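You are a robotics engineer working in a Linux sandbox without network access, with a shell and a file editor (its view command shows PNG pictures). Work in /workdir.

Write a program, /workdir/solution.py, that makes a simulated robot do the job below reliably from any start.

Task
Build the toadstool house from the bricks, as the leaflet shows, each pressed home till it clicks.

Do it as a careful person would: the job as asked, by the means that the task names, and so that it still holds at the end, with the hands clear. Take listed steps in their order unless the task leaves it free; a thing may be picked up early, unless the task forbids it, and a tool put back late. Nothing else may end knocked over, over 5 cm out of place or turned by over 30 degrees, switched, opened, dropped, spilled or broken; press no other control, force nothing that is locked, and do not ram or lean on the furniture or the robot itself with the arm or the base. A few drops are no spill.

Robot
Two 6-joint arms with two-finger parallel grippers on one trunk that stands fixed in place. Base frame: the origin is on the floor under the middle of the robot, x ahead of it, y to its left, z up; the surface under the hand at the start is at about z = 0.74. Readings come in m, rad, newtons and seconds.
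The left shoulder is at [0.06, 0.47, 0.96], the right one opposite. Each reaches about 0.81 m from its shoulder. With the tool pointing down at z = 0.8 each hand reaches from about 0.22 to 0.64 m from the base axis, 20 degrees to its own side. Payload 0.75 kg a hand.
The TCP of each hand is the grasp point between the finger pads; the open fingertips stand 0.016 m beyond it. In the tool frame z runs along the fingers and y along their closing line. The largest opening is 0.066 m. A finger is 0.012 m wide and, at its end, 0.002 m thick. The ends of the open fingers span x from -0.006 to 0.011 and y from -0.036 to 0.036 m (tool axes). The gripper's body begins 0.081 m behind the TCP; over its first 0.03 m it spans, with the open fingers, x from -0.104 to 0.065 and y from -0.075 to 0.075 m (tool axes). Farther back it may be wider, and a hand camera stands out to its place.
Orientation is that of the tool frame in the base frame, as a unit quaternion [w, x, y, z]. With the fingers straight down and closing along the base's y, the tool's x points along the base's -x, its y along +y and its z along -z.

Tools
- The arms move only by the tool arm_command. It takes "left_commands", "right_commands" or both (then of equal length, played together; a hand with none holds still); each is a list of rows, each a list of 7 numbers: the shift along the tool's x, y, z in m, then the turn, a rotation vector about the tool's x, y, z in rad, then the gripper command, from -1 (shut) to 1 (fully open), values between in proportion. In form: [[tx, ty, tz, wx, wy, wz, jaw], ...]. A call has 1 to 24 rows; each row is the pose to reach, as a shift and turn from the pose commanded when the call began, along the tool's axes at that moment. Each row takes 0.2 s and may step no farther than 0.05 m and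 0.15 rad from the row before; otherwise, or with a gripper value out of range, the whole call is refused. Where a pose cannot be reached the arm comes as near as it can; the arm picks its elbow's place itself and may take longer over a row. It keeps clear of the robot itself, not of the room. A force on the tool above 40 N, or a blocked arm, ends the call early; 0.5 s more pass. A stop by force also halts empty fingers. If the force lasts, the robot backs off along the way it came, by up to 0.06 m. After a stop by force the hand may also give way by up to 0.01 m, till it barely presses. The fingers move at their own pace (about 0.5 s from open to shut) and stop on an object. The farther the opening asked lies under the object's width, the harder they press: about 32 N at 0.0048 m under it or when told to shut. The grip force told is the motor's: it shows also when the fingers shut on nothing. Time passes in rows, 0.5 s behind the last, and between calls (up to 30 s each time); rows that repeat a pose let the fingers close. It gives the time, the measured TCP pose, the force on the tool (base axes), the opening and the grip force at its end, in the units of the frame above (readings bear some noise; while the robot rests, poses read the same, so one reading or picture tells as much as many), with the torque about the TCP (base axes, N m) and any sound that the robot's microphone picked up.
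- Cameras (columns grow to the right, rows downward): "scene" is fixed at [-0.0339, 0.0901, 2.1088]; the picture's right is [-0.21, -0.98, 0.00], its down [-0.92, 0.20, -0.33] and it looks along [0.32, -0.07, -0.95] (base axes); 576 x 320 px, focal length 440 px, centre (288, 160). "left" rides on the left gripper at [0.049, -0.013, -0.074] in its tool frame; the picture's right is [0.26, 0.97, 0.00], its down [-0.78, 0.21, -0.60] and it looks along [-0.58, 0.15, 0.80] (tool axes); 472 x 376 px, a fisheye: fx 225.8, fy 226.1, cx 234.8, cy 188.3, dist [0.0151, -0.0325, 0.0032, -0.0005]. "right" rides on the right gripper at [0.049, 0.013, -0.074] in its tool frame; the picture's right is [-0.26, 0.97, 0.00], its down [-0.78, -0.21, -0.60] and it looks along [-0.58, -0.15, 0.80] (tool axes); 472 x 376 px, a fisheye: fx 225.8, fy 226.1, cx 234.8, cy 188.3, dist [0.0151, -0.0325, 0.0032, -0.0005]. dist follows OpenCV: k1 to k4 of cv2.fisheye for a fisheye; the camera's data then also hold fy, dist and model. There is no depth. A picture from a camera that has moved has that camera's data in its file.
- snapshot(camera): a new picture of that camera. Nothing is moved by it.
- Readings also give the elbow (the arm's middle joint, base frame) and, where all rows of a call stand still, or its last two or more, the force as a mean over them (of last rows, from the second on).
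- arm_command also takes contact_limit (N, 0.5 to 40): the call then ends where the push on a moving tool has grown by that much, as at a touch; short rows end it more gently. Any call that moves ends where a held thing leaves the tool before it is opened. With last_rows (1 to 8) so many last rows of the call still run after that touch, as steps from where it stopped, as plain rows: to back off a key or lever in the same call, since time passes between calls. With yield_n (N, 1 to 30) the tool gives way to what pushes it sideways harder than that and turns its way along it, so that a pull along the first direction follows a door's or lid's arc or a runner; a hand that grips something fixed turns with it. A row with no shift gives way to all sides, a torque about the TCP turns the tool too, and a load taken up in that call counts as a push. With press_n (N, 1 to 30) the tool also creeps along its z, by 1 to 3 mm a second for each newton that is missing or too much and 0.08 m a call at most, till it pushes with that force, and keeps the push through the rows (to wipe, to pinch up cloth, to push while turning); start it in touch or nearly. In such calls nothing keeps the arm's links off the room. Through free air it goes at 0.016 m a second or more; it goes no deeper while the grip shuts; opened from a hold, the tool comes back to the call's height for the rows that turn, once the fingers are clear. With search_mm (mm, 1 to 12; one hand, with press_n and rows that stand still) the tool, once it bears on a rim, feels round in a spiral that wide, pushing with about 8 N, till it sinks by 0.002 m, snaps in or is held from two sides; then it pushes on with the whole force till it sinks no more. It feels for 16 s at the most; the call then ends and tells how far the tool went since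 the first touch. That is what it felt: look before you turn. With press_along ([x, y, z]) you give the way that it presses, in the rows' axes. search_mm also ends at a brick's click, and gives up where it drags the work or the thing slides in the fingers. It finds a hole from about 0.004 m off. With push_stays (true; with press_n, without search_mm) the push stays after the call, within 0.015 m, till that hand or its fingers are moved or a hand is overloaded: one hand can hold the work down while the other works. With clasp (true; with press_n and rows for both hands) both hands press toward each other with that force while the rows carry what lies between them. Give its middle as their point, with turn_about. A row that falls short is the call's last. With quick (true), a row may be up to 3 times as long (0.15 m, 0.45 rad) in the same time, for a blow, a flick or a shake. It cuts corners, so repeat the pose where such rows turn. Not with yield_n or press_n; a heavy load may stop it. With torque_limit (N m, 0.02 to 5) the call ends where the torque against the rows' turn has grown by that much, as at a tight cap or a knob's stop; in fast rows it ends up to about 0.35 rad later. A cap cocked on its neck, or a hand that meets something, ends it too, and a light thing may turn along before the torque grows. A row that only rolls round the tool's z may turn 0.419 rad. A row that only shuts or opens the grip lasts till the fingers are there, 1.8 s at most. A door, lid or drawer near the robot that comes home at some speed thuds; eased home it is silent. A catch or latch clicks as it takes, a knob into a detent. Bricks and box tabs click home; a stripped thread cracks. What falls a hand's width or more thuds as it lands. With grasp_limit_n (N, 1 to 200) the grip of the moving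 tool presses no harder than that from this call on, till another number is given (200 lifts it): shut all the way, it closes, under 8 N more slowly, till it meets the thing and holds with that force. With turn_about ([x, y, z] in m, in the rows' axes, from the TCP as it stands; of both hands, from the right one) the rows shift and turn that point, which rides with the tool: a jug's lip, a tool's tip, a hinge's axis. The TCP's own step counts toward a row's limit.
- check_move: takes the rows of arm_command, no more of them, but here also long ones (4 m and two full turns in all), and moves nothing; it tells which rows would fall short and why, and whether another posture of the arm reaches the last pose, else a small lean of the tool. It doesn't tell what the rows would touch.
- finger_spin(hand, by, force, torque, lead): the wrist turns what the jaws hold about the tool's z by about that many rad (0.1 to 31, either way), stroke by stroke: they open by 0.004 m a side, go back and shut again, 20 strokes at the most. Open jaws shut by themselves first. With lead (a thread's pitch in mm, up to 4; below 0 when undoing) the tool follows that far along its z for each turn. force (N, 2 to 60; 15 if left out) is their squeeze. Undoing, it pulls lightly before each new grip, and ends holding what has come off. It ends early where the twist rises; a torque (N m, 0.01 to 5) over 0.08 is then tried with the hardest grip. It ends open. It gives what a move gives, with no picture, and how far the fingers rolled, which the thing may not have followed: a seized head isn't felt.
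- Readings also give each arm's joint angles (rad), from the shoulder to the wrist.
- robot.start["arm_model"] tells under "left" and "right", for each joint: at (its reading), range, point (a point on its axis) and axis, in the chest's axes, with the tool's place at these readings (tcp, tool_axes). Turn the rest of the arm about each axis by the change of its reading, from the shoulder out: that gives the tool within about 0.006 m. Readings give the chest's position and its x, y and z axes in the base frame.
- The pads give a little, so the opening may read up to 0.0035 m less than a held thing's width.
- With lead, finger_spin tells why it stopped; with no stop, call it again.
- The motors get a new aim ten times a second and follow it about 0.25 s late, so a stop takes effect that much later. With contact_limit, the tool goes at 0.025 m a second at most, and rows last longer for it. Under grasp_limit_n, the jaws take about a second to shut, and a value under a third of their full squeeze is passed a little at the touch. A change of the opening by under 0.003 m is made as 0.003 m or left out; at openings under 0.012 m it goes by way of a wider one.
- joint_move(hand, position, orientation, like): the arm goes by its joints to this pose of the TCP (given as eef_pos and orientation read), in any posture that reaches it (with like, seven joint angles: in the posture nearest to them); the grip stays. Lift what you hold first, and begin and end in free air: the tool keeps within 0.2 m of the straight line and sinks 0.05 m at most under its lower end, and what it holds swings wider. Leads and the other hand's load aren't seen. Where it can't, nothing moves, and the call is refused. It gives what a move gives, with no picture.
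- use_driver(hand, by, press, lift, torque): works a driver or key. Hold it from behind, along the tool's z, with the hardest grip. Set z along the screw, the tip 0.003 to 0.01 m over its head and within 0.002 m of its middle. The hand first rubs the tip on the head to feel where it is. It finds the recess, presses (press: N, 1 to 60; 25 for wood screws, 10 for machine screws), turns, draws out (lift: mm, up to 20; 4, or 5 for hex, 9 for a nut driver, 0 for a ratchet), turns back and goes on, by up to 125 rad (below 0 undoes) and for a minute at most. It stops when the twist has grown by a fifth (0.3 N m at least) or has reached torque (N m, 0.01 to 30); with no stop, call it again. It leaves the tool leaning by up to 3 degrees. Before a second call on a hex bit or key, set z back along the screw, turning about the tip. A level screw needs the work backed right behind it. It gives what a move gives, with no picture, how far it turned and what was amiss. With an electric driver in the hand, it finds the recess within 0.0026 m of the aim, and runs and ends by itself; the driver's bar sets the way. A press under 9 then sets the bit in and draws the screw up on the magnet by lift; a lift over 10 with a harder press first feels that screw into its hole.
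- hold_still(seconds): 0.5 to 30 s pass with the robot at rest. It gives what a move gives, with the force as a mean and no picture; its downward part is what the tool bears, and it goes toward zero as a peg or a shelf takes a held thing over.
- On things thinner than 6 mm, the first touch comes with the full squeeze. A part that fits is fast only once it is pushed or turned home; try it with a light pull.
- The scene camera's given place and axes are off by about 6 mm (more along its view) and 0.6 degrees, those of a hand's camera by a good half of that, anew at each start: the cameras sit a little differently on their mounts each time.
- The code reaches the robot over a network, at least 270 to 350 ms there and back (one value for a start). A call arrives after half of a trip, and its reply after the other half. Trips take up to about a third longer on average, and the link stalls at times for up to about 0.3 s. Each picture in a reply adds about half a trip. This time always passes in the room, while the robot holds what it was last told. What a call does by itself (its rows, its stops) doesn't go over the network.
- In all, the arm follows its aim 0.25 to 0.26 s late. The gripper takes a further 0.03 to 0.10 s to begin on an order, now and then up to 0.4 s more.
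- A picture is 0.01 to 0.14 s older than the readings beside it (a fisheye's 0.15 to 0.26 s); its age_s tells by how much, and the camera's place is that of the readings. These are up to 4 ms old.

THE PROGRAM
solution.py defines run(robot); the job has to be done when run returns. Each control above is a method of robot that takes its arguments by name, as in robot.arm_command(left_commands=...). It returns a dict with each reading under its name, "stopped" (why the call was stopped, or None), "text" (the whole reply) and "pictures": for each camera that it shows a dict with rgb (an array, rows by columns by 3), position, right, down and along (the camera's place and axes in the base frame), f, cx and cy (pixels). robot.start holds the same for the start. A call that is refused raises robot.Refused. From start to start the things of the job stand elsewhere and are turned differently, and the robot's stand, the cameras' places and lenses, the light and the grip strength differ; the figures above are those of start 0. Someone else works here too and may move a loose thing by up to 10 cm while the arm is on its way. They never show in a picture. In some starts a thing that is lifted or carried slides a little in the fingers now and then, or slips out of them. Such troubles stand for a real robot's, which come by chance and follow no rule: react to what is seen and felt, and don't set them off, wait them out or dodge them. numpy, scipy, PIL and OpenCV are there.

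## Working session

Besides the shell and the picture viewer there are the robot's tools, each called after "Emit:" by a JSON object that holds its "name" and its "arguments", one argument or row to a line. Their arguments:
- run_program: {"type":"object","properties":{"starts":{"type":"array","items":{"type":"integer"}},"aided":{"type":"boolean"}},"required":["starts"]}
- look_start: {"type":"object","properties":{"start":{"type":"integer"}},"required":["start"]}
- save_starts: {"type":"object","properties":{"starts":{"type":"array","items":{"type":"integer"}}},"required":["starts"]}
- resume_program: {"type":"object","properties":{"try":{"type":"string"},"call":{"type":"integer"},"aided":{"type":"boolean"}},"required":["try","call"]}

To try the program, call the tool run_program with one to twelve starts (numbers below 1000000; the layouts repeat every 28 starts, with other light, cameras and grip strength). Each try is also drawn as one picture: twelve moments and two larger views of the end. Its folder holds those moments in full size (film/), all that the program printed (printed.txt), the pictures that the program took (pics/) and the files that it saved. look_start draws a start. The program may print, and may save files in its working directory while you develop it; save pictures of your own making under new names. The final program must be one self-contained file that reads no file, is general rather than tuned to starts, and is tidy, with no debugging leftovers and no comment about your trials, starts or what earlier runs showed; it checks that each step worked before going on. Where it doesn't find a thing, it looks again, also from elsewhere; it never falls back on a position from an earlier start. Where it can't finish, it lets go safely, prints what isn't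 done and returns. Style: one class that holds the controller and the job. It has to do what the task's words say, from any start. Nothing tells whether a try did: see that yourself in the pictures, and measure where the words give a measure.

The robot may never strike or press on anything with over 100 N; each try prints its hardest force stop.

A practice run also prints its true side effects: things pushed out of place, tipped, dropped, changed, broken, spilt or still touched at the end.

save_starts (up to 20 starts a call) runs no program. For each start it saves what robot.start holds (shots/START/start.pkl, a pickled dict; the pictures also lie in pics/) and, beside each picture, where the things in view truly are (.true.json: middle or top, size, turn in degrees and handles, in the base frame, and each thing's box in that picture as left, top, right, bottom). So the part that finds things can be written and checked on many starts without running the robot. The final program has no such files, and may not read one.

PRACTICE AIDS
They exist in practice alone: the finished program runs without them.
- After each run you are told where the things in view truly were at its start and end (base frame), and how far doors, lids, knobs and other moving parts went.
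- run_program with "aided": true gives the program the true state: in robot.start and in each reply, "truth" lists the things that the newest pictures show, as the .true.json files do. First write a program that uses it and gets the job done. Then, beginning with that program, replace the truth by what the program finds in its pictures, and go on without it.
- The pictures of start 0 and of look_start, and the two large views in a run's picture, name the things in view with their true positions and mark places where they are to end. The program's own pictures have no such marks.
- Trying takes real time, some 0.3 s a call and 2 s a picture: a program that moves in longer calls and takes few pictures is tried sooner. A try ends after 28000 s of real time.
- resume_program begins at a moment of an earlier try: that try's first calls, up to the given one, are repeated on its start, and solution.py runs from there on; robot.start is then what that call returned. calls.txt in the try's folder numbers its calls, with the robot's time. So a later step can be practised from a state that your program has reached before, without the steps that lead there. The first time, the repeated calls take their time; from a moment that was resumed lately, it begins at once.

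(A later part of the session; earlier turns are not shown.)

```bash
cd /workdir; cat src/c_vision* src/d_arm*
```

```text
# ---------------------------------------------------------------- pictures

HUES = {"red": (0, 26), "orange": (-49, 20), "yellow": (-86, 17), "green": (-153, 35), "blue": (122, 35)}
COLOURS = list(HUES) + ["white"]


def given_pose(picture):
    u, _, v = np.linalg.svd(np.stack([picture["right"], picture["down"], picture["along"]], 1))
    return pose(u @ v, picture["position"])


def project(view, points):
    lens, local = view.lens, apply(inverse(view.pose), points)
    if "dist" not in lens:
        return local[..., :2] / local[..., 2:] * lens["f"] + (lens["cx"], lens["cy"])
    radius = np.hypot(local[..., 0], local[..., 1]) + 1e-12
    angle = np.arctan2(radius, local[..., 2])
    scale = angle * np.polyval(np.r_[lens["dist"][::-1], 1], np.minimum(angle, 1.5) ** 2) / radius
    return local[..., :2] * scale[..., None] * (lens["f"], lens["fy"]) + (lens["cx"], lens["cy"])


def unproject(view, pixels, height):
    """Where the sight lines of the pixels meet the level plane at this height."""
    lens = view.lens
    flat = (np.asarray(pixels, float) - (lens["cx"], lens["cy"])) / (lens["f"], lens.get("fy", lens["f"]))
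    way = np.concatenate([flat, np.ones_like(flat[..., :1])], -1)
    if "dist" in lens:
        angle = radius = norm(flat, axis=-1, keepdims=True) + 1e-12
        for _ in range(5):
            angle = np.minimum(radius / np.polyval(np.r_[lens["dist"][::-1], 1], angle ** 2), 1.5)
        way = np.concatenate([flat / radius * np.sin(angle), np.cos(angle)], -1)
    way = way @ view.pose[:3, :3].T
    return view.pose[:3, 3] + way * (height - view.pose[2, 3]) / np.minimum(way[..., 2:], -1e-3)


def lookup(layer, pixels):
    rows = np.clip(pixels[..., 1] + 0.5, 0, layer.shape[0] - 1).astype(int)
    return layer[rows, np.clip(pixels[..., 0] + 0.5, 0, layer.shape[1] - 1).astype(int)]


def make_view(picture, camera=None):
    """A picture with its camera's pose, the parts of it that the robot covers, and its colour and edge layers."""
    view = Record(lens=picture, pose=given_pose(picture) if camera is None else camera)
    image = view.image = cv2.GaussianBlur(picture["rgb"].astype(np.float32), (0, 0), 0.7)
    top, low = image.max(2), image.min(2)
    pixels = grid(np.arange(image.shape[1], step=4), np.arange(image.shape[0], step=4))
    floor = unproject(view, pixels, TABLE)
    plain = lookup((low > 70) & (low > 0.5 * top), pixels)
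    work = plain & (np.abs(floor[:, :2] - (0.43, 0.03)) < (0.17, 0.5)).all(1)
    table = view.table = np.median(lookup(image, pixels[work if work.sum() > 200 else plain | ~plain.any()]), 0) + 1
    dark = (top < min(105, 0.52 * table.max())) & (top - low < 14 + 0.15 * top)
    dark = cv2.morphologyEx(dark.astype(np.uint8), cv2.MORPH_OPEN, np.ones((3, 3), np.uint8))
    _, labels, stats, _ = cv2.connectedComponentsWithStats(dark)
    robot = (stats[:, 4] > 600)[labels] & (labels > 0)
    view.clear = cv2.dilate(robot.astype(np.uint8), np.ones((7, 7), np.uint8)) == 0
    view.clear[:3] = view.clear[-3:] = view.clear[:, :3] = view.clear[:, -3:] = False
    logs = np.log(image / table + 0.06)
    redness, blueness = logs[..., 0] - logs[..., 1], logs[..., 2] - logs[..., 1]
    chroma, hue = np.hypot(redness, blueness), np.degrees(np.arctan2(blueness, redness))
    strong = np.clip((chroma - 0.3) / 0.25, 0, 1)
    layers = [strong * (np.abs((hue - middle + 180) % 360 - 180) < half) for middle, half in HUES.values()]
    view.pale = (0.9 * blueness - 0.4 * redness) * (1 - strong)
    layers.append(np.clip(view.pale / 0.11, 0, 1))
    view.colours = np.stack(layers, 2).astype(np.float32)
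    gx, gy = (cv2.Sobel(image, cv2.CV_32F, *order) / 8 for order in ((1, 0), (0, 1)))
    power = (gx * gx + gy * gy).sum(2, keepdims=True)
    view.grain = np.stack([(gx * gx - gy * gy).sum(2), 2 * (gx * gy).sum(2)], 2) / (power + 5.0 ** 2)
    return view


def unhidden(view, points, solids, through=False):
    keep = np.ones(len(points), bool)
    for kind, frame in solids:
        keep[keep] = ~hides(SHAPES[kind], frame, points[keep], view.pose[:3, 3], through)
    return keep


def visible_edges(view, parts, frame, others, masked=True):
    """Rows of point, direction and role, in the frame's axes, of the parts' edges that the camera can see."""
    edges = np.vstack([np.c_[apply(p.pose, e[:, :3]), e[:, 3:6] @ p.pose[:3, :3].T, e[:, 6]]
                       for p in parts for e in [SHAPES[p.kind].edges]])
    if masked:
        edges = edges[lookup(view.clear, project(view, apply(frame, edges[:, :3])))]
    return edges[unhidden(view, apply(frame, edges[:, :3]), [(p.kind, frame @ p.pose) for p in parts] + list(others))]


def across(view, frame, edges):
    """The edge samples in the room and in the picture, and their normals there (inward on a circle)."""
    points = apply(frame, edges[:, :3])
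    pixels = project(view, points)
    along = project(view, points + 1e-4 * edges[:, 3:6] @ frame[:3, :3].T) - pixels
    return points, pixels, along[:, ::-1] * (1, -1) / (norm(along, axis=1, keepdims=True) + 1e-12)


def edge_offsets(view, pixels, normals, roles, reach):
    """How far along its normal each sample's edge lies in the picture, and how much to trust that."""
    steps = span(reach + 0.5, 0.5)
    at = (pixels[:, None] + steps[:, None] * normals[:, None]).astype(np.float32)
    profile = cv2.remap(view.image, at[..., 0], at[..., 1], cv2.INTER_LINEAR, borderMode=cv2.BORDER_REPLICATE)
    slope, steps = profile[:, 2:] - profile[:, :-2], steps[1:-1]
    signed = slope.sum(2) / np.sqrt(3) * np.where(roles == HOLE, -1, 1)[:, None]
    power = np.where(roles[:, None] == EDGE, norm(slope, axis=2), signed.clip(0))
    left, middle, right = power[:, :-2], power[:, 1:-1], power[:, 2:]
    merit = ((middle >= left) & (middle > right)) * np.sqrt(middle) * np.exp(-0.72 * (steps[1:-1] / reach) ** 2)
    best = (np.arange(len(pixels)), merit.argmax(1))
    left, middle, right = left[best], middle[best], right[best]
    offsets = steps[1:-1][best[1]] + 0.25 * (left - right) / np.minimum(left - 2 * middle + right, -1e-6)
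    return offsets.clip(-reach, reach), (merit[best] > 0) * middle ** 2 / (middle ** 2 + 8.0 ** 2)


def fit_edges(view, edges_at, frame, spread, reaches=(4, 3, 2, 2, 1.5)):
    """Moves the frame till its edges lie on those of the picture; spread is its doubt along and about its axes."""
    start, edges = frame, None
    axes = np.kron(np.eye(2), start[:3, :3])
    prior = axes @ np.diag(np.asarray(spread, float) ** -2) @ axes.T
    for index, reach in enumerate(reaches):
        edges = edges_at(frame) if index % 2 == 0 else edges
        if len(edges) < 12:
            return Record(pose=start, match=0.0, count=0, information=np.zeros((6, 6)))
        points, pixels, normals = across(view, frame, edges)
        offsets, trust = edge_offsets(view, pixels, normals, edges[:, 6], reach)
        rates = np.stack([((project(view, points + 1e-5 * d) - pixels) * normals).sum(1) * 1e5 for d in np.eye(3)], 1)
        rates = np.c_[rates, np.cross(points - frame[:3, 3], rates)]
        step = np.zeros(6)
        for power in (1, 1, 2, 2):
            weights = trust / (1 + ((offsets - rates @ step) / (0.25 * reach)) ** 2) ** power
            information = rates.T @ (rates * weights[:, None])
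            step = np.linalg.solve(information + prior, rates.T @ (weights * offsets) - prior @ gap(frame, start))
        frame = nudged(frame, step)
    match = float(np.mean(trust * (np.abs(offsets - rates @ step) < 0.8)))
    return Record(pose=frame, match=match, count=len(edges), information=information)


def colour_samples(view, parts, frame, others):
    """Points, in the frame's axes, that should show a part's colour (weight above 0) or should not (below 0)."""
    points, colours, weights = [], [], []
    solids = [(p.kind, frame @ p.pose) for p in parts]
    for index, part in enumerate(parts):
        shape = SHAPES[part.kind]
        rest = solids[:index] + solids[index + 1:] + list(others)
        inner, ring = apply(part.pose, shape.inner), apply(part.pose, shape.ring)
        inner = inner[unhidden(view, apply(frame, inner), rest)]
        ring = ring[unhidden(view, apply(frame, ring), solids + list(others), through=True)]
        for chosen, sign in ((inner, 1.0), (ring, -1.0)):
            points.append(chosen)
            colours += [COLOURS.index(part.colour)] * len(chosen)
            weights += [sign] * len(chosen)
    return np.vstack(points), np.array(colours, int), np.array(weights)


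def colour_score(view, samples, frame, moves):
    """For each shift of the frame: the share of right colour within the outline, less that just outside it."""
    points, colours, signs = samples
    pixels = project(view, apply(frame, points) + moves[:, None])
    shown = np.take_along_axis(lookup(view.colours, pixels), colours[None, :, None], 2)[..., 0]
    clear = lookup(view.clear, pixels)
    inside, outside = (((shown * clear) @ side) / np.maximum(clear @ side, 0.35 * side.sum() + 1)
                       for side in (1.0 * (signs > 0), 1.0 * (signs < 0)))
    return inside - outside


def thinned(count, most):
    return np.random.default_rng(0).permutation(count)[:most]


def search(view, parts, guess, reach, yaws, others=(), keep=2):
    """The likeliest frames within reach of the guess, turned by any of the yaws, by colour and run of the edges."""
    step = max(0.002, reach / 12)
    moves = grid(span(reach, step), span(reach, step), [0])
    blur = 0.5 * step * view.lens["f"] / norm(guess[:3, 3] - view.pose[:3, 3])
    grain = cv2.GaussianBlur(view.grain * view.clear[..., None], (0, 0), max(blur, 0.5))
    found = []
    for yaw in yaws:
        frame = pose(rot_z(yaw) @ guess[:3, :3], guess[:3, 3])
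        edges = visible_edges(view, parts, frame, others, masked=False)
        points, _, normals = across(view, frame, edges[thinned(len(edges), 260)])
        doubled = np.c_[normals[:, 0] ** 2 - normals[:, 1] ** 2, 2 * normals.prod(1)]
        score = (lookup(grain, project(view, points + moves[:, None])) * doubled).sum(2).mean(1)
        samples = colour_samples(view, parts, frame, others)
        score += 0.6 * colour_score(view, [s[thinned(len(s), 260)] for s in samples], frame, moves)
        found += [(score[i], moves[i], yaw) for i in np.argsort(-score)[:12]]
    best = []
    for _, move, yaw in sorted(found, key=lambda entry: -entry[0]):
        if len(best) < keep and all(norm(move - m) > 3 * step or abs(yaw - y) > 0.4 for m, y in best):
            best.append((move, yaw))
    return [pose(rot_z(yaw) @ guess[:3, :3], guess[:3, 3] + move) for move, yaw in best]


def locate(view, parts, guesses, spread, others=(), masked=True):
    """The best fit of the parts from any of the guesses; its merit joins the edges' and the colours' match."""
    def edges_at(frame):
        return visible_edges(view, parts, frame, others, masked)

    fits = [fit_edges(view, edges_at, guess, spread, (5, 4, 3, 3, 2, 2, 1.5)) for guess in guesses]
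    for fit in fits:
        fit.colour = colour_score(view, colour_samples(view, parts, fit.pose, others), fit.pose, np.zeros((1, 3)))[0]
        fit.merit = fit.match + 0.5 * fit.colour
    return max(fits, key=lambda fit: fit.merit)


def part(kind, colour, frame=np.eye(4)):
    return Record(kind=kind, colour=colour, pose=frame)


# ---------------------------------------------------------------- the arms

SIDE = {"left": 1, "right": -1}
SHOULDER = {hand: np.array([0.06, 0.47 * side, 0.96]) for hand, side in SIDE.items()}
PARKED = {hand: pose(DOWN, (0.3, 0.47 * side, 1.0)) for hand, side in SIDE.items()}
UPPER_ARM, FOREARM, HAND = np.array([0.0595, 0, 0.3]), 0.3, 0.1997
JOINT_LOW = np.array([-3.05, -1.815, 0.035, -3.05, -1.83, -3.05])
JOINT_HIGH = np.array([3.05, 1.2217, 3.1, 3.05, 2.199, 3.05])


def chain(hand, q):
    """The tool's frame at the joint angles (waist, shoulder, elbow, roll, wrist, spin), and its Jacobian."""
    waist = rot_z(q[0])
    elbow = SHOULDER[hand] + waist @ rot_y(q[1]) @ UPPER_ARM
    forearm = waist @ rot_y(q[1] + q[2])
    wrist = elbow + FOREARM * forearm[:, 2]
    rolled = forearm @ rot_z(q[3])
    tool = rolled @ rot_y(q[4]) @ rot_z(q[5])
    tip = wrist + HAND * tool[:, 2]
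    axes = np.array([UP, waist[:, 1], waist[:, 1], forearm[:, 2], rolled[:, 1], tool[:, 2]])
    levers = tip - np.array([SHOULDER[hand], SHOULDER[hand], elbow, wrist, wrist, wrist])
    return pose(tool, tip), np.c_[np.cross(axes, levers), axes].T


def joints_for(hand, tool):
    """The joint angles, elbow up, for this frame of the tool; out of reach, the arm is stretched toward it."""
    wrist = tool[:3, 3] - HAND * tool[:3, 2] - SHOULDER[hand]
    upper, crank = norm(UPPER_ARM), np.arctan2(UPPER_ARM[0], UPPER_ARM[2])
    cosine = (wrist @ wrist - upper ** 2 - FOREARM ** 2) / (2 * upper * FOREARM)
    bend, waist = np.arccos(np.clip(cosine, -1, 0.99)), np.arctan2(wrist[1], wrist[0])
    rise = np.arctan2(norm(wrist[:2]), wrist[2]) - np.arctan2(FOREARM * np.sin(bend), upper + FOREARM * np.cos(bend))
    rest = (rot_z(waist) @ rot_y(rise + bend)).T @ tool[:3, :3]
    return np.array([waist, rise - crank, bend + crank, np.arctan2(rest[1, 2], rest[0, 2]),
                     np.arccos(np.clip(rest[2, 2], -1, 1)), np.arctan2(rest[2, 1], -rest[2, 0])])


def joint_margin(hand, tool):
    """How far, in rad, the joints stay from their ends, from a stretched elbow and from a straight wrist."""
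    q = joints_for(hand, tool)
    return min((q - JOINT_LOW).min(), (JOINT_HIGH - q).min(), q[2] - 0.4, q[4] - 0.15, 1.9 - abs(q[3]))


def reading_pose(reading, hand):
    rotation = Rotation.from_quat(np.roll(reading[hand + "_orientation"], -1)).as_matrix()
    return pose(rotation, reading[hand + "_eef_pos"])


# The open fingers' tips in the tool's frame: the outline that the hand's camera sees of each.
FINGERTIP = np.array([[10.9, 43.6, 1], [9.05, 33, 16], [-1.25, 33, 16], [-6.6, 34.4, 1]]) / 1000


def camera_mount(picture, tool):
    """The camera's frame in the tool's, corrected by where the open fingertips show in its picture."""
    view, edges = make_view(picture), []
    for side in (-1, 1):
        corners = (FINGERTIP * (1, side, 1))[::-side]
        edges += [np.r_[a + (b - a) * t, (b - a) / norm(b - a), STUD]
                  for a, b in zip(corners, corners[1:]) for t in np.linspace(0.15, 0.85, 8)]
    edges = np.array(edges)
    moves = grid(span(0.009, 0.001), span(0.009, 0.001), span(0.008, 0.002))
    normals = across(view, tool, edges)[2]
    pixels = project(view, apply(tool, edges[:, :3] + moves[:, None]))
    brightness = view.image.max(2)
    contrast = (lookup(brightness, pixels + 2 * normals) - lookup(brightness, pixels - 2 * normals)).clip(-30, 50)
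    start = tool @ shift(*moves[contrast.mean(1).argmax()])
    seen = fit_edges(view, lambda _: edges, start, [0.006] * 3 + [1e-5] * 3, (3, 2.5, 2, 2)).pose
    return inverse(seen) @ view.pose


# The joints' stiffness in N m/rad, and how far a joint's aim leads it when it moves back or forth, in rad.
STIFFNESS = np.array([43, 265, 227, 11.5, 37, 10])


def leads(hand, q):
    reach = norm(chain(hand, q)[0][:2, 3] - SHOULDER[hand][:2])
    return np.array([[-2.6, -8 - 66 * reach, -12, -0.5, -6.5, -3.6], [2.3, 5 - 20 * reach, 3.5, 1.0, 1.8, 2.2]]) / 1000


# How far an arm may truly be from its readings: joint offsets, sag with reach, the tool's seat, and a local rest.
ARM_DOUBT = np.array([0.02] + [0.03] * 7 + [0.002] * 3 + [0.007] * 3 + [0.0007] * 3 + [0.003] * 3)
LOCAL = slice(14, 20)


def true_tool(hand, q, errors):
    reach = norm(chain(hand, q)[0][:2, 3] - SHOULDER[hand][:2]) - 0.5
    tool = chain(hand, q + errors[:6] + reach * np.r_[0, errors[6:8], 0, 0, 0])[0]
    return nudged(tool @ nudged(np.eye(4), errors[8:14]), errors[LOCAL])


PAD, TIP = (0.002, 0, 0.011), (0.009, 0, 0.016)


def grasp_frame(x, y, tips, heading, lean):
    """The tool over a point, fingers leaning toward the heading, with their lowest corner at the height tips."""
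    tool = pose(rot_z(heading) @ rot_y(-lean) @ DOWN)
    pad, corner = apply(tool, [PAD, TIP])
    return shift(x - pad[0], y - pad[1], tips - corner[2]) @ tool
```

```bash
cd /workdir; cat src/e_room* src/f_find*
```

```text
# ---------------------------------------------------------------- the room

CELL = 0.002
CELLS = grid(np.arange(-0.8, 0.8, CELL), np.arange(0, 1.1, CELL))[:, ::-1].reshape(800, 550, 2)
SHEET, SHEET_LEAN = np.array([0.425, 0.30]), np.radians(30)

# The gripper's body, its camera and what lies behind them, as points in the tool's frame.
BODY = np.vstack([grid(np.linspace(-0.104, 0.065, 9), np.linspace(-0.075, 0.075, 8), [-0.078]),
                  grid([0.04, 0.055, 0.07], span(0.03, 0.015), [-0.069]), grid([0.085], span(0.03, 0.015), [-0.09]),
                  grid(np.linspace(-0.13, 0.08, 8), span(0.06, 0.03), [-0.14]), grid(*[span(0.05, 0.025)] * 2, [-0.2])])


def cell_of(points):
    return (points[..., :2] - CELLS[0, 0]) / CELL


def hand_points(opening):
    across_, out, side, back = grid(np.linspace(0, 1, 4), [0, 0.5, 1], [-1, 1], np.linspace(0, 0.31, 10) ** 2).T
    x = (1 - across_) * (-0.002 - 0.36 * back) + across_ * (0.009 + 0.13 * back)
    y = side * (opening / 2 + out * np.minimum(0.003 + 0.6 * back, 0.042))
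    return np.vstack([np.c_[x, y, 0.016 - back], BODY])


def clearance(heights, hand, tool, points):
    """How high the points that ride with the tool, and the forearm, stay above the map of heights."""
    wrist = tool[:3, 3] - HAND * tool[:3, 2]
    forearm = wrist + np.outer(np.linspace(0, 0.4, 10), (SHOULDER[hand] - wrist) * (1, 1, 0)) - 0.05 * UP
    points = np.vstack([apply(tool, points), forearm])
    return (points[:, 2] - lookup(heights, cell_of(points))).min()


def height_map(ground, solids, margin):
    """The heights of the ground and the solids on it, each grown sideways by the margin."""
    heights = ground.copy()
    for kind, frame in sorted(solids, key=lambda solid: apply(solid[1], SHAPES[solid[0]].corners)[:, 2].max()):
        corners = apply(frame, SHAPES[kind].corners)
        cv2.fillConvexPoly(heights, cv2.convexHull(cell_of(corners).round().astype(np.int32)), corners[:, 2].max())
    size = 2 * round(margin / CELL) + 1
    return cv2.dilate(np.maximum(heights, ground), cv2.getStructuringElement(cv2.MORPH_ELLIPSE, (size, size)))


def on_sheet(flat):
    """Points of the leaflet, given from its middle, in the frame of its lower edge."""
    up = flat[:, 1] + SHEET[1] / 2
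    return np.c_[up * np.sin(SHEET_LEAN), flat[:, 0], up * np.cos(SHEET_LEAN)]


def ground_with(leaflet):
    behind, aside = np.moveaxis((CELLS - leaflet[:2, 3]) @ leaflet[:2, :2], 2, 0) + [[[0.008]], [[0]]]
    under = (behind > 0) & (behind < 0.35) & (np.abs(aside) < SHEET[0] / 2 + 0.012)
    return (TABLE + under * np.minimum(0.01 + behind / np.tan(SHEET_LEAN), 0.275)).astype(np.float32)


def find_leaflet(view):
    """The frame of the leaflet's lower edge: a sheet full of print, lighter than what lies round it."""
    grey = view.image.min(2)
    paper = cv2.morphologyEx(grey, cv2.MORPH_CLOSE, np.ones((27, 27), np.uint8))
    ink = cv2.GaussianBlur(((grey < 0.65 * paper) & view.clear).astype(np.float32), (0, 0), 4).clip(0, 0.2) - 0.06
    light = cv2.GaussianBlur(np.log(view.image[..., 2] + 20), (0, 0), 1)
    flat = grid(span(0.25, 0.025), span(0.175, 0.025))
    beyond = (np.abs(flat) - SHEET / 2).max(1)
    points, signs = on_sheet(flat), 1.0 * (beyond < -0.014) - (beyond > 0.004)
    border = grid(np.linspace(-1, 1, 20), [-1, 1])
    rims = [on_sheet(np.vstack([border, border[:, ::-1]]) * (SHEET / 2 + out)) for out in (-0.006, 0.006)]
    best = on_table((0.7, 0.05), 0)
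    for reach, step, swing, weight in ((0.36, 0.02, 0.8, 0), (0.05, 0.005, 0.24, 1.5), (0.008, 0.002, 0.03, 1.5)):
        moves, found = grid(span(reach, step), span(reach, step), [0]), []
        for frame in (best @ pose(rot_z(yaw)) for yaw in span(swing, swing / 8)):
            face, inner, outer = (project(view, apply(frame, p) + moves[:, None]) for p in (points, *rims))
            edge = (lookup(light, inner) - lookup(light, outer)).clip(-0.15, 0.15)
            score = lookup(ink * view.clear, face) @ signs
            score += weight * (edge * lookup(view.clear, inner) * lookup(view.clear, outer)).sum(1)
            found.append((score.max(), shift(*moves[score.argmax()]) @ frame))
        score, best = max(found, key=lambda entry: entry[0])
    return best if score > 15 else None


# ---------------------------------------------------------------- finding bricks

NEAR = 0.30


def outline(view, points, grow=0):
    """The part of the picture that a convex body with these corners covers."""
    a, b = np.triu_indices(len(points), 1)
    points = np.vstack([points[a] + t * (points[b] - points[a]) for t in np.linspace(0, 1, 5)])
    mask = np.zeros(view.clear.shape, np.uint8)
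    points = points[apply(inverse(view.pose), points)[:, 2] > 0.01]
    if len(points):
        hull = cv2.convexHull(project(view, points).round().astype(np.int32))
        cv2.fillConvexPoly(mask, hull, 1)
        cv2.polylines(mask, [hull], True, 1, 2 * grow + 1)
    return mask > 0


def patches(view, covered, reach):
    """Colour, place and area of each brick-sized patch within reach of the camera."""
    floor = np.dstack([CELLS[::2, ::2], np.full(CELLS[::2, ::2].shape[:2], TABLE + 0.012)])
    pixels = project(view, floor)
    ahead = apply(inverse(view.pose), floor)
    free = lookup(view.clear & ~covered, pixels) & (ahead[..., 2] > 0.3 * norm(ahead, axis=2))
    free &= (norm(ahead, axis=2) < reach + 0.06) & (np.abs(floor[..., :2] - (0.5, 0)) < (0.33, 0.68)).all(2)
    coloured = cv2.dilate(view.colours[..., :-1].max(2), np.ones((5, 5))) > 0.3
    usual = cv2.medianBlur((128 + 300 * view.pale).clip(0, 255).astype(np.uint8), 91) / 300 - 128 / 300
    white = (cv2.GaussianBlur(view.pale, (0, 0), 1) > usual.clip(-0.08, 0.04) + 0.06) & ~coloured
    found = []
    for index, colour in enumerate(COLOURS):
        mask = (lookup(white if colour == "white" else view.colours[..., index] > 0.5, pixels) & free).astype(np.uint8)
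        for operation in (cv2.MORPH_CLOSE, cv2.MORPH_OPEN):
            mask = cv2.morphologyEx(mask, operation, np.ones((3, 3), np.uint8))
        _, _, stats, middles = cv2.connectedComponentsWithStats(mask)
        for cells, middle in zip(stats[1:, 4], middles[1:]):
            place, area = np.r_[CELLS[0, 0] + 2 * CELL * middle, TABLE], cells * (2 * CELL) ** 2
            if 0.0005 < area < (0.02 if colour == "green" else 0.009) and norm(place - view.pose[:3, 3]) < reach:
                found.append(Record(colour=colour, place=place, area=area))
    return found


def share_shown(view, parts, frame):
    """How much of the parts' outline lies in the clear part of the picture."""
    return lookup(view.clear, project(view, apply(frame, SHAPES[parts[0].kind].ring))).mean()


def dark_holes(view, shape, frame):
    """The count of the studs whose holes show dark, less that of the studs that show none."""
    angles = np.arange(8) * np.pi / 4
    tops, rim = shape.studs + STUD_H * UP, 0.0043 * np.c_[np.cos(angles), np.sin(angles), 0 * angles]
    holes, rims, grey = project(view, apply(frame, tops)), project(view, apply(frame, tops[:, None] + rim)), view.image.sum(2)
    contrast = 1 - lookup(grey, holes) / (np.median(lookup(grey, rims), 1) + 1)
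    return (np.clip(contrast / 0.06, 0, 2) - 1) @ lookup(view.clear, holes)


def identify(view, parts, place, others):
    """The best fit of the parts, turned any way, near this place, with the evidence that it is they."""
    shape = SHAPES[parts[0].kind]
    yaws = np.arange(0, (shape.period if len(parts) == 1 else 2 * np.pi) - 0.01, np.pi / (12 if shape.half[0] < 0.04 else 20))
    guesses = search(view, parts, on_table(place, 0), 0.007 + 0.35 * shape.half[0], yaws, others)
    fit = locate(view, parts, guesses, [0.01, 0.01, 0.003, 0.03, 0.03, 0.2], others)
    fit.parts = parts
    fit.evidence = fit.count * (fit.match - 0.4) + 100 * fit.colour + 10 * dark_holes(view, shape, fit.pose)
    return fit


def convincing(parts, fit):
    needed = 0.2 if any(p.colour == "white" for p in parts) else max(1.15 - fit.match, 0.45)
    return fit.count > 40 and fit.match > 0.38 and fit.colour > needed
```

```bash
cd /workdir; cat src/g_plan*
```

```text
# ---------------------------------------------------------------- the leaflet's steps

# The round bricks go in beside the finished house: the hand leans away from it, turned and tilted by so much.
ROUND_WAYS = [(0.7, 0.47), (0.35, 0.47), (0.0, 0.5), (-0.25, 0.61)]


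def make_step(colour, kind, column, level, row=3.5):
    """A brick with its middle at this column and row of the base plate; slopes fall away from the house's middle."""
    place = ((column - 3.5) * PITCH, (row - 2.5) * PITCH, PLATE_H + level * BRICK_H)
    step = part(kind, colour, pose(rot_z(np.pi * (column < 3.5)), place))
    step.ways = [(0, 0), (np.pi, 0)]
    if kind == "round":
        step.ways = [(np.sign(place[0]) * (np.pi / 2 + inward), lean) for inward, lean in ROUND_WAYS]
    step.grasps = [grasp_frame(0, 0, finger_height(kind), heading, lean) for heading, lean in step.ways]
    return step


def finger_height(kind):
    return 0.001 if kind == "flat" else 0.0075


STEPS = [make_step(*entry) for entry in (
    ("white", "2x2", 1.5, 0), ("white", "2x2", 5.5, 0), ("yellow", "2x2", 1.5, 1), ("yellow", "2x2", 5.5, 1),
    ("white", "arch", 3.5, 2), ("red", "2x4", 1.5, 3), ("red", "2x4", 5.5, 3),
    ("white", "2x2", 2.5, 4), ("red", "2x2", 4.5, 4), ("red", "slope", 0.5, 4), ("red", "slope", 6.5, 4),
    ("red", "2x2", 3.5, 5), ("red", "slope", 1.5, 5), ("white", "slope", 5.5, 5), ("red", "flat", 3.5, 6),
    ("orange", "round", 0.5, 0, 0.5), ("blue", "round", 6.5, 0, 0.5))]
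BASE = part("base", "green")


def alike(a, b):
    return (a.kind, a.colour) == (b.kind, b.colour)


def heading_to(hand, point):
    return np.arctan2(point[1] - SHOULDER[hand][1], point[0] - SHOULDER[hand][0])


def reach_to(hand, points):
    return norm(np.asarray(points)[..., :2] - SHOULDER[hand][:2], axis=-1)


def twins(kind, frame):
    """All frames in which the brick looks the same."""
    return [frame @ pose(rot_z(yaw)) for yaw in np.arange(0, 6.2, SHAPES[kind].period)]


def between(a, b, count):
    return [nudged(a, t * gap(b, a)) for t in np.linspace(0, 1, count)]


def opening_for(hand, tool, heights, askew=False):
    """The widest opening at which the hand can come to this pose round a brick, or 0."""
    if joint_margin(hand, tool) > 0:
        for opening in (0.056,) if askew else (0.048, 0.042, 0.038):
            points = hand_points(opening)
            if min(clearance(heights, hand, tool @ shift(z=-back), points) for back in (0, 0.02)) > 0:
                return opening
    return 0


def ways_to_take(hand, kind, frame, heights):
    """The grasps by which the hand can take a brick: the tool in its frame, before and after the fingers turn it."""
    shape, far = SHAPES[kind], reach_to(hand, frame[:3, 3])
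    square = shape.half[0] < PITCH
    for skew, lean in grid([0, 0.15, -0.15, 0.3, -0.3, 0.5, -0.5][:7 if square else 5], [0, 0.2, 0.38, 0.54, 0.68, 0.85]):
        for x in {0, (PITCH - shape.half[0]).round(3) * (lean > 0.5)}:
            for quarter in range(0, 4, 1 if square else 2) if far + x < 0.61 + 0.2 * lean else ():
                tips = finger_height("flat" if kind == "slope" and quarter % 2 else kind)
                before, after = (pose(rot_z(quarter * np.pi / 2)) @ grasp_frame(x, 0, tips, heading, lean)
                                 for heading in (skew, skew * (kind == "round")))
                if opening_for(hand, frame @ before, heights, not np.allclose(before, after)):
                    yield Record(lean=lean, before=before, after=after, risk=3 * abs(skew) + (tips < finger_height(kind)))


def stud_pairs(kind, heading, point):
    """The pairs of studs that the fingertips can rest on, those nearest to this heading and point first."""
    studs, pairs = SHAPES[kind].studs + STUD_H * UP, []
    for a, b in zip(*np.triu_indices(len(studs), 1)):
        apart, middle = studs[b] - studs[a], (studs[a] + studs[b]) / 2
        swing = (np.arctan2(apart[1], apart[0]) - heading) % np.pi - np.pi / 2
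        if norm(apart) < 0.059:
            pairs.append(Record(place=middle + 0.003 * rot_z(heading + swing)[:, 0], heading=heading + swing,
                                opening=norm(apart) - 0.0025,
                                cost=2 * abs(swing) + 120 * norm(middle[:2] - point) - 20 * norm(apart)))
    return sorted(pairs, key=lambda pair: pair.cost)


def touch_on(hand, frame, pair, leans, heights):
    """The tool, in the thing's frame, with its fingertips on the studs at the first lean that will do, or None."""
    points = hand_points(pair.opening)
    for lean in leans:
        touch = grasp_frame(*pair.place, pair.heading, lean)
        if joint_margin(hand, frame @ touch) > 0.05 and clearance(heights, hand, frame @ touch, points) > 0.001:
            return touch
    return None


def house_solids(site, steps):
    return [(step.kind, site @ step.pose) for step in steps]


def building_grasp(hand, site, step):
    """The step's grasp that leaves the joints room and leans least across the arm, and that room."""
    def room(grasp):
        tool = site @ step.pose @ grasp
        margin = min(joint_margin(hand, tool), joint_margin(hand, shift(z=0.03) @ tool), 0.2)
        return margin, -round(abs(rot_z(heading_to(hand, tool[:3, 3]))[:, 1] @ tool[:3, 2]), 3)

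    grasp = max(step.grasps, key=room)
    return grasp, room(grasp)[0]


def can_build(hand, site, steps, ground, margin):
    """Whether the hand reaches the steps on a base plate at this site, with the leaflet out of the way."""
    return all(room > margin and clearance(ground, hand, site @ step.pose @ grasp, hand_points(0.048)) > 0.01
               for step in steps for grasp, room in [building_grasp(hand, site, step)])
```

```bash
cd /workdir; cat src/k_control*
```

```text
class Builder:
    """The controller of both arms, what it knows of the table, and the job."""

    def __init__(self, robot):
        self.robot, self.reading = robot, robot.start
        self.state, self.doubt = np.zeros(2 * len(ARM_DOUBT)), np.diag(np.tile(ARM_DOUBT, 2) ** 2)
        self.arms = {hand: Record(aim=None, opening=WIDE, seen_at=self.joints(hand), mount=None, load=None, anchored=False,
                                  slots=np.arange(len(ARM_DOUBT)) + index * len(ARM_DOUBT))
                     for index, hand in enumerate(SIDE)}
        self.things, self.leaflet = [], None
        self.house = self.new_thing([BASE], np.eye(4))
        self.ground = np.full(CELLS.shape[:2], TABLE, np.float32)
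        self.hand, self.site, self.clicked, self.popped = None, None, False, False
        self.spread, self.unfound = [], 0

    # ------------------------------------------------------------ moving

    def command(self, control, **arguments):
        try:
            self.reading = control(**arguments)
        except self.robot.Refused as refusal:
            raise RuntimeError(f"a move was refused: {refusal}") from refusal
        self.listen(self.reading)

    def listen(self, reply):
        self.clicked |= "click" in str(reply.get("heard"))
        self.popped |= "pop" in str(reply.get("heard"))

    def joints(self, hand):
        side = -SIDE[hand]
        q = np.delete(self.reading[hand + "_joint angles"], 2) * (side, 1, 1, side, 1, side)
        tool, rates = chain(hand, q)
        weights = np.array([5, 5, 5, 0.5, 0.5, 0.5])
        rates, rest = rates * weights[:, None], gap(reading_pose(self.reading, hand), tool) * weights
        return q + np.linalg.solve(rates.T @ rates + np.eye(6), rates.T @ rest)

    def tool(self, hand):
        return true_tool(hand, self.joints(hand), self.state[self.arms[hand].slots])

    def as_read(self, hand, target):
        """What the tool's pose reads when it truly is at the target."""
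        errors, plain = self.state[self.arms[hand].slots], target
        for _ in range(3):
            q = joints_for(hand, plain)
            plain = nudged(target, gap(chain(hand, q)[0], true_tool(hand, q, errors)))
        return plain

    def anchor(self, hand):
        """Gives the arm an aim that is known exactly, where it stands in free air."""
        q, side = self.joints(hand), -SIDE[hand]
        q += leads(hand, q).mean(0)
        tool = chain(hand, q)[0]
        self.command(self.robot.joint_move, hand=hand, position=tool[:3, 3].tolist(),
                     orientation=np.roll(Rotation.from_matrix(tool[:3, :3]).as_quat(), 1).tolist(),
                     like=np.insert(q * (side, 1, 1, side, 1, side), 2, 0).tolist())
        self.arms[hand].aim, self.arms[hand].anchored = q, True

    def send(self, hand, aims, opening=None):
        """Plays joint aims as rows."""
        arm = self.arms[hand]
        arm.opening = arm.opening if opening is None else opening
        aims, frames = list(aims), [chain(hand, arm.aim)[0]]
        while aims:
            frames, rows = frames[-1:], []
            while aims and len(rows) < 24:
                frame = chain(hand, aims[0])[0]
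                step = gap(frame, frames[-1])
                if norm(step[:3]) > 0.049 or norm(step[3:]) > 0.148:
                    aims.insert(0, (aims[0] + arm.aim) / 2)
                    continue
                arm.aim, row = aims.pop(0), inverse(frames[0]) @ frame
                frames.append(frame)
                rows.append([*row[:3, 3].tolist(), *turn_of(row).tolist(), 2 * float(arm.opening) / WIDE - 1])
            self.command(self.robot.arm_command, **{hand + "_commands": rows})
            if self.reading["stopped"]:
                arm.aim, arm.anchored = self.joints(hand), False
                raise RuntimeError(f"the {hand} arm was stopped: {self.reading['stopped']}")

    def path(self, hand, targets):
        """Joint angles that take the tool from where it is through the targets on straight lines."""
        path = [self.joints(hand)]
        for target in targets:
            goal = self.as_read(hand, target)
            start, change = path[-1], joints_for(hand, goal) - path[-1]
            begin = chain(hand, start)[0][:3, 3]
            for t in np.linspace(0, 1, 6 + int(norm(goal[:3, 3] - begin) / 0.025 + abs(change[5]) / 0.25))[1:]:
                q = start + t * change
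                for _ in range(3 * (t < 1)):
                    tool, rates = chain(hand, q)
                    rates, error = rates[:3, :3], begin + t * (goal[:3, 3] - begin) - tool[:3, 3]
                    q[:3] += np.linalg.solve(rates.T @ rates + 0.001 * np.eye(3), rates.T @ error)
                path.append(q)
        return path

    def move(self, hand, *targets, pace=0.035, opening=None, push=0.0):
        """Takes the tool through the targets, each joint's aim leading it by its friction."""
        path = self.path(hand, targets)
        frames = [chain(hand, q)[0] for q in path]
        steps = np.array([gap(b, a) for a, b in zip(frames, frames[1:])])
        rows = np.r_[0, np.cumsum(np.maximum(norm(steps[:, :3], axis=1) / pace, norm(steps[:, 3:], axis=1) / 0.12))]
        times = rows[-1] - np.r_[0, 0.1, 0.4, np.arange(1, rows[-1])]
        times = times[np.r_[True, times[1:] > 0]][::-1]
        last, aims = path[0], []
        back, forth = leads(hand, last)
        way = np.clip((self.arms[hand].aim - last - back) / (forth - back), 0.2, 0.8)
        for q in np.transpose([np.interp(times, rows, joint) for joint in np.transpose(path)]):
            moving = np.abs(q - last) > 0.001
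            way, last = np.where(moving, q > last, way), np.where(moving, q, last)
            back, forth = leads(hand, q)
            aims.append(q + back + way * (forth - back) + self.strain(hand, q, push))
        self.send(hand, aims, opening)

    def travel(self, hand, target, opening=None):
        """Moves to the target high enough above all that is known, after the other arm has made room."""
        if target is not PARKED[hand]:
            self.park("left" if hand == "right" else "right")
        arm = self.arms[hand]
        if not arm.anchored:
            self.anchor(hand)
        start, opening = self.tool(hand), None if arm.load else opening
        heights, points = self.heights(0.012), self.riders(hand, max(arm.opening, opening or 0))
        for level in np.arange(min(start[2, 3], target[2, 3]), TABLE + 0.35, 0.015):
            ends = [shift(z=max(level - end[2, 3], 0)) @ end for end in (start, target)]
            path = self.path(hand, ends)[len(self.path(hand, ends[:1])) - 1:]
            errors = self.state[arm.slots]
            if min(clearance(heights, hand, true_tool(hand, q, errors), points) for q in path) > 0.009:
                break
        if level > start[2, 3] + 0.002:
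            self.move(hand, ends[0], pace=0.025)
        self.move(hand, ends[1], target, opening=opening)

    @staticmethod
    def strain(hand, q, push):
        """How far the aims must lead the joints for the tool to push straight down with this force."""
        return -push * chain(hand, q)[1][2] / STIFFNESS

    def rest(self, hand, opening=None):
        """Takes all push off the tool and leaves the joints where they are; then sets the fingers."""
        q, aim = self.joints(hand), self.arms[hand].aim
        easy = q + leads(hand, q).mean(0)
        if np.abs(self.strain(hand, q, 1) @ (aim - easy)) > 0.02 * np.abs(self.strain(hand, q, 1)).sum():
            self.send(hand, [(aim + easy) / 2, easy])
        if opening is not None:
            self.send(hand, [easy], opening)

    def settle(self, hand, held, goal, tolerance=0.00035):
        """Trims the wrist till the frame held, lowered by the shoulder alone, would land on the goal."""
        extra = np.zeros(3)
        for _ in range(8):
            q = self.joints(hand)
            frame, rates = self.tool(hand) @ held, chain(hand, q)[1]
            rates[:3] += np.cross(rates[3:].T, frame[:3, 3] - self.tool(hand)[:3, 3]).T
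            error = gap(goal, frame)
            lower = error[2] / rates[2, 1]
            error -= rates[:, 1] * lower
            rates -= np.outer(rates[:, 1], rates[2] / rates[2, 1])
            trims = np.linalg.solve(rates[[0, 1, 5], 3:], error[[0, 1, 5]])
            sizes = np.abs(trims) * np.r_[norm(rates[:2, 3:5], axis=0), 0.035]
            dbg('settle', np.round(error * U, 2), sizes * 1e3, (self.arms[hand].aim - q) * 1e3)
            if sizes.max() < tolerance:
                break
            back, forth = leads(hand, q)
            aim = q + (back + forth) / 2
            aim[1] = q[1] + forth[1] - 0.005
            if _ > 0:
                stuck = np.abs(q - before)[3:] < 0.001
                extra = np.where(stuck & (sizes > tolerance), extra + 0.002 * np.sign(trims), 0)
            aim[3:] = np.where(sizes > tolerance, q[3:] + trims + extra + np.where(trims > 0, forth[3:], back[3:]), aim[3:])
            before = q
            self.send(hand, [aim])
        return sizes.max() < 2 * tolerance

    def lower(self, hand, drop, push):
        """Lowers the tool by the shoulder alone, so that the other joints stay trimmed, and on to a light push."""
        q = self.joints(hand)
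        back, forth = leads(hand, q)
        start = q + (back + forth) / 2
        start[1] = q[1] + forth[1]
        end = start.copy()
        end[1] += self.strain(hand, q, push)[1] - drop / chain(hand, q)[1][2, 1]
        self.send(hand, np.linspace(start, end, 4)[1:])

    def press(self, hand, start, push):
        """Pushes straight down on what the tool bears on, and keeps the tool over where it was at the joint angles start."""
        q = self.joints(hand)
        tool, rates = chain(hand, q)
        q += 1.5 * np.linalg.solve(rates, gap(chain(hand, start)[0], tool) * (1, 1, 0, 1, 1, 1))
        back, forth = leads(hand, q)
        end = q + (back + forth) / 2 + self.strain(hand, q, push)
        end[1] += (forth - back)[1] / 2
        self.send(hand, np.linspace(self.arms[hand].aim, end, 4)[1:])

    # ------------------------------------------------------------ seeing

    def solids(self, *skipped):
        """The kind and frame of each part that stands on the table."""
        return [(p.kind, self.where(thing) @ p.pose) for thing in self.things
                if all(thing is not s for s in skipped) for p in thing.parts]

    def heights(self, margin, *skipped):
        """The map of heights; a house that has been lost may stand anywhere round its last place."""
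        heights = height_map(self.ground, self.solids(*skipped), margin)
        if self.house.parts[1:] and not self.knows(self.house):
            top = TABLE + max(p.pose[2, 3] for p in self.house.parts) + BRICK_H + STUD_H
            heights = np.maximum(heights, top * (norm(CELLS - self.where(self.house)[:2, 3], axis=2) < 0.18))
        return heights.astype(np.float32)

    def riders(self, hand, opening):
        """The points of the hand and its load in the tool's frame."""
        load = self.arms[hand].load
        held = [apply(load.held, SHAPES[load.parts[0].kind].edges[::3, :3])] if load else []
        return np.vstack([hand_points(2 * PITCH if load else opening)] + held)

    def look_at(self, point, distance=0.16, hand=None, swing=0.0):
        """A view of a point of the table from this far beyond the fingers, by the nearer hand unless one is named."""
        hand = hand or ("left" if point[1] > 0 else "right")
        heading = heading_to(hand, point)
        heights, points = self.heights(0.015), hand_points(WIDE)
        for back, lean in grid(distance + np.arange(0, 0.3, 0.04), np.arange(0, 0.9, 0.12)):
            tool = on_table(point, heading) @ pose(rot_y(-lean) @ rot_z(swing) @ DOWN) @ shift(z=-back)
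            if joint_margin(hand, tool) > 0.1 and clearance(heights, hand, tool, points) > 0.02:
                self.travel(hand, tool, WIDE)
                break
        return self.look(hand)

    def picture(self, camera):
        reply = self.robot.snapshot(camera=camera)
        self.listen(reply)
        return reply["pictures"][camera]

    def look(self, hand):
        """A view from the hand; the arm's local error is forgotten as far as it has moved since the last."""
        arm, q = self.arms[hand], self.joints(hand)
        kept = np.exp(-norm((q - arm.seen_at) * (1, 1, 1, 1, 1, 0.3)) / 0.5)
        local, arm.seen_at = arm.slots[LOCAL], q
        self.state[local] *= kept
        self.doubt[local] *= kept
        self.doubt[:, local] *= kept
        self.doubt[local, local] += (1.02 - kept ** 2) * ARM_DOUBT[LOCAL] ** 2
        view = make_view(self.picture(hand), self.tool(hand) @ arm.mount)
        view.hand, view.q = hand, q
        return view

    def new_thing(self, parts, frame):
        thing = Record(parts=parts, slots=len(self.state) + np.arange(3), held=None, sure=False, range=9.0)
        self.state, self.doubt = np.pad(self.state, (0, 3)), np.pad(self.doubt, (0, 3))
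        self.put(thing, frame)
        return thing

    def put(self, thing, frame, doubt=0.02):
        self.state[thing.slots] = *frame[:2, 3], yaw_of(frame)
        self.loosen(thing, doubt)

    def loosen(self, thing, doubt):
        self.doubt[thing.slots, thing.slots] += (doubt * np.array([1, 1, 20])) ** 2

    def where(self, thing):
        return on_table(self.state[thing.slots[:2]], self.state[thing.slots[2]])

    def sensitivity(self, view, thing, in_tool, state):
        """Where a frame that is seen from the tool lies, and how its gap to the thing changes with the state."""
        slots = self.arms[view.hand].slots
        seen, rates = true_tool(view.hand, view.q, state[slots]) @ in_tool, np.zeros((6, len(state)))
        rates[:, slots] = np.transpose([gap(seen, true_tool(view.hand, view.q, state[slots] + 1e-5 * d) @ in_tool) * 1e5
                                        for d in np.eye(len(slots))])
        rates[[0, 1, 5], thing.slots] = 1
        return seen, rates

    def weigh(self, view, thing, fit):
        """The arm's errors and the things' places as this fit would correct them, and how odd the fit is."""
        in_tool = self.arms[view.hand].mount @ inverse(view.pose) @ fit.pose
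        noise = 4 * np.linalg.inv(fit.information + np.eye(6)) + np.diag([1e-8] * 3 + [1e-6] * 3)
        state = self.state
        for _ in range(2):
            seen, rates = self.sensitivity(view, thing, in_tool, state)
            surprise = gap(seen, on_table(state[thing.slots[:2]], state[thing.slots[2]])) + rates @ (state - self.state)
            spread = rates @ self.doubt @ rates.T + noise
            gain = np.linalg.solve(spread, rates @ self.doubt).T
            state = self.state + gain @ surprise
        return Record(state=state, doubt=self.doubt - gain @ spread @ gain.T, surprise=surprise,
                      oddness=surprise @ np.linalg.solve(spread, surprise))

    def fuse(self, view, thing, fit):
        """Takes a fit into the map; one far from what was expected tells that the thing has been moved."""
        result, before = self.weigh(view, thing, fit), (self.state.copy(), self.doubt.copy())
        dbg('fuse', thing.parts[0].colour, thing.parts[0].kind, result.surprise * U, 'chi %.1f match %.2f col %.2f n %d' % (result.oddness, fit.match, fit.colour, fit.count))
        if result.oddness > 25:
            self.put(thing, fit.pose)
            result = self.weigh(view, thing, fit)
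        if result.oddness > 50:
            self.state, self.doubt = before
            return False
        self.state, self.doubt = result.state, (result.doubt + result.doubt.T) / 2
        view.pose = true_tool(view.hand, view.q, self.state[self.arms[view.hand].slots]) @ self.arms[view.hand].mount
        return True

    def loads(self):
        return [(arm.load.parts[0].kind, self.tool(hand) @ arm.load.held) for hand, arm in self.arms.items() if arm.load]

    def around(self, thing):
        """The solids that may hide the thing from a hand's camera."""
        place = self.where(thing)[:2, 3]
        return self.loads() + [(kind, frame) for kind, frame in self.solids(thing)
                               if norm(frame[:2, 3] - place) < 0.08 + frame[2, 3] - TABLE]

    def track(self, view, thing):
        """Finds a known thing in the view about where it is expected."""
        guess, others = self.where(thing), self.around(thing)
        rates = self.sensitivity(view, thing, self.arms[view.hand].mount @ inverse(view.pose) @ guess, self.state)[1]
        sigma = np.sqrt(np.diag(rates @ self.doubt @ rates.T))
        guesses = search(view, thing.parts, guess, min(0.005 + 2.5 * norm(sigma[:2]), 0.035),
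                         span(min(3 * sigma[5], 0.4), 0.1), others)
        fit = locate(view, thing.parts, [guess] + guesses, [0.01] * 3 + [0.06, 0.06, 0.1], others)
        if not convincing(thing.parts, fit): dbg('untracked', thing.parts[0].colour, thing.parts[0].kind, guess[:2, 3] * 1e3, 'match %.2f col %.2f n %d' % (fit.match, fit.colour, fit.count))
        return convincing(thing.parts, fit) and self.fuse(view, thing, fit)

    def examine(self, view, thing, area=None):
        """Decides anew what the thing at this place is and how it is turned."""
        colour, place, others = thing.parts[0].colour, self.where(thing)[:3, 3], self.around(thing)
        kinds = sorted({step.kind for step in STEPS if step.colour == colour})
        kinds = [kind for kind in kinds if area is None or area > 2.4 * SHAPES[kind].half.prod() or len(kinds) == 1]
        choices = [thing.parts] if thing is self.house else [[part(kind, colour)] for kind in kinds]
        fits = [identify(view, parts, place, others) for parts in choices]
        before = self.where(thing)
        for fit in fits:
            if len(fit.parts) == 1:
                fit.pose = min(twins(fit.parts[0].kind, fit.pose), key=lambda frame: norm(gap(frame, before)))
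            self.put(thing, fit.pose)
            fit.evidence -= self.weigh(view, thing, fit).oddness
        fits.sort(key=lambda fit: -fit.evidence)
        dbg('examine', colour, place[:2] * 1e3, [(f.parts[0].kind, round(f.evidence), round(f.match, 2), round(float(f.colour), 2)) for f in fits])
        if not fits or not convincing(fits[0].parts, fits[0]) or share_shown(view, fits[0].parts, fits[0].pose) < 0.6:
            return False
        thing.parts, thing.range = fits[0].parts, norm(place - view.pose[:3, 3])
        thing.sure = share_shown(view, thing.parts, fits[0].pose) > 0.85 and all(
            fits[0].evidence > fit.evidence + 15 for fit in fits[1:])
        self.put(thing, fits[0].pose)
        return self.fuse(view, thing, fits[0])

    def forget(self, thing):
        self.things = [other for other in self.things if other is not thing]

    def unexplained(self, view, reach):
        """The patches of the view that are neither the leaflet nor a known thing."""
        covered = outline(view, apply(self.leaflet, on_sheet(grid([-1, 1], [-1, 1]) * (SHEET / 2 + 0.015))))
        for kind, frame in self.solids() + self.loads():
            covered |= outline(view, apply(frame, SHAPES[kind].corners), 2)
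        return patches(view, covered, reach)

    def scan(self, view, target=None):
        """Brings the map up to date with all that the view shows from near by."""
        for thing in sorted(self.things, key=lambda t: norm(self.where(t)[:3, 3] - view.pose[:3, 3])):
            distance = norm(self.where(thing)[:3, 3] - view.pose[:3, 3])
            shown = share_shown(view, thing.parts, self.where(thing))
            points = apply(self.where(thing), SHAPES[thing.parts[0].kind].studs)
            if thing is target or (distance < NEAR and shown > 0.8 and unhidden(view, points, self.around(thing)).all()):
                doubtful = thing is not self.house and (not thing.sure or (thing is target and distance < 0.75 * thing.range))
                if not (not doubtful and self.track(view, thing)) and not self.examine(view, thing):
                    dbg('forget', thing.parts[0].colour, thing.parts[0].kind)
                    self.forget(thing)
        tried = []
        while True:
            fresh = [p for p in self.unexplained(view, NEAR) if all(norm(p.place - place) > 0.015 for place in tried)
                     and not (p.colour == "green" and self.knows(self.house))]
            if not fresh:
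                return
            patch = min(fresh, key=lambda p: (p.colour != "green", norm(p.place - view.pose[:3, 3])))
            thing = self.house if patch.colour == "green" else self.new_thing([part("2x2", patch.colour)], np.eye(4))
            tried.append(patch.place)
            self.put(thing, on_table(patch.place, 0))
            if self.examine(view, thing, patch.area):
                self.things = [thing] + [other for other in self.things if other is self.house
                                         or norm(self.state[other.slots[:2]] - self.state[thing.slots[:2]]) > 0.028]

    def knows(self, thing):
        return any(thing is other for other in self.things)
```

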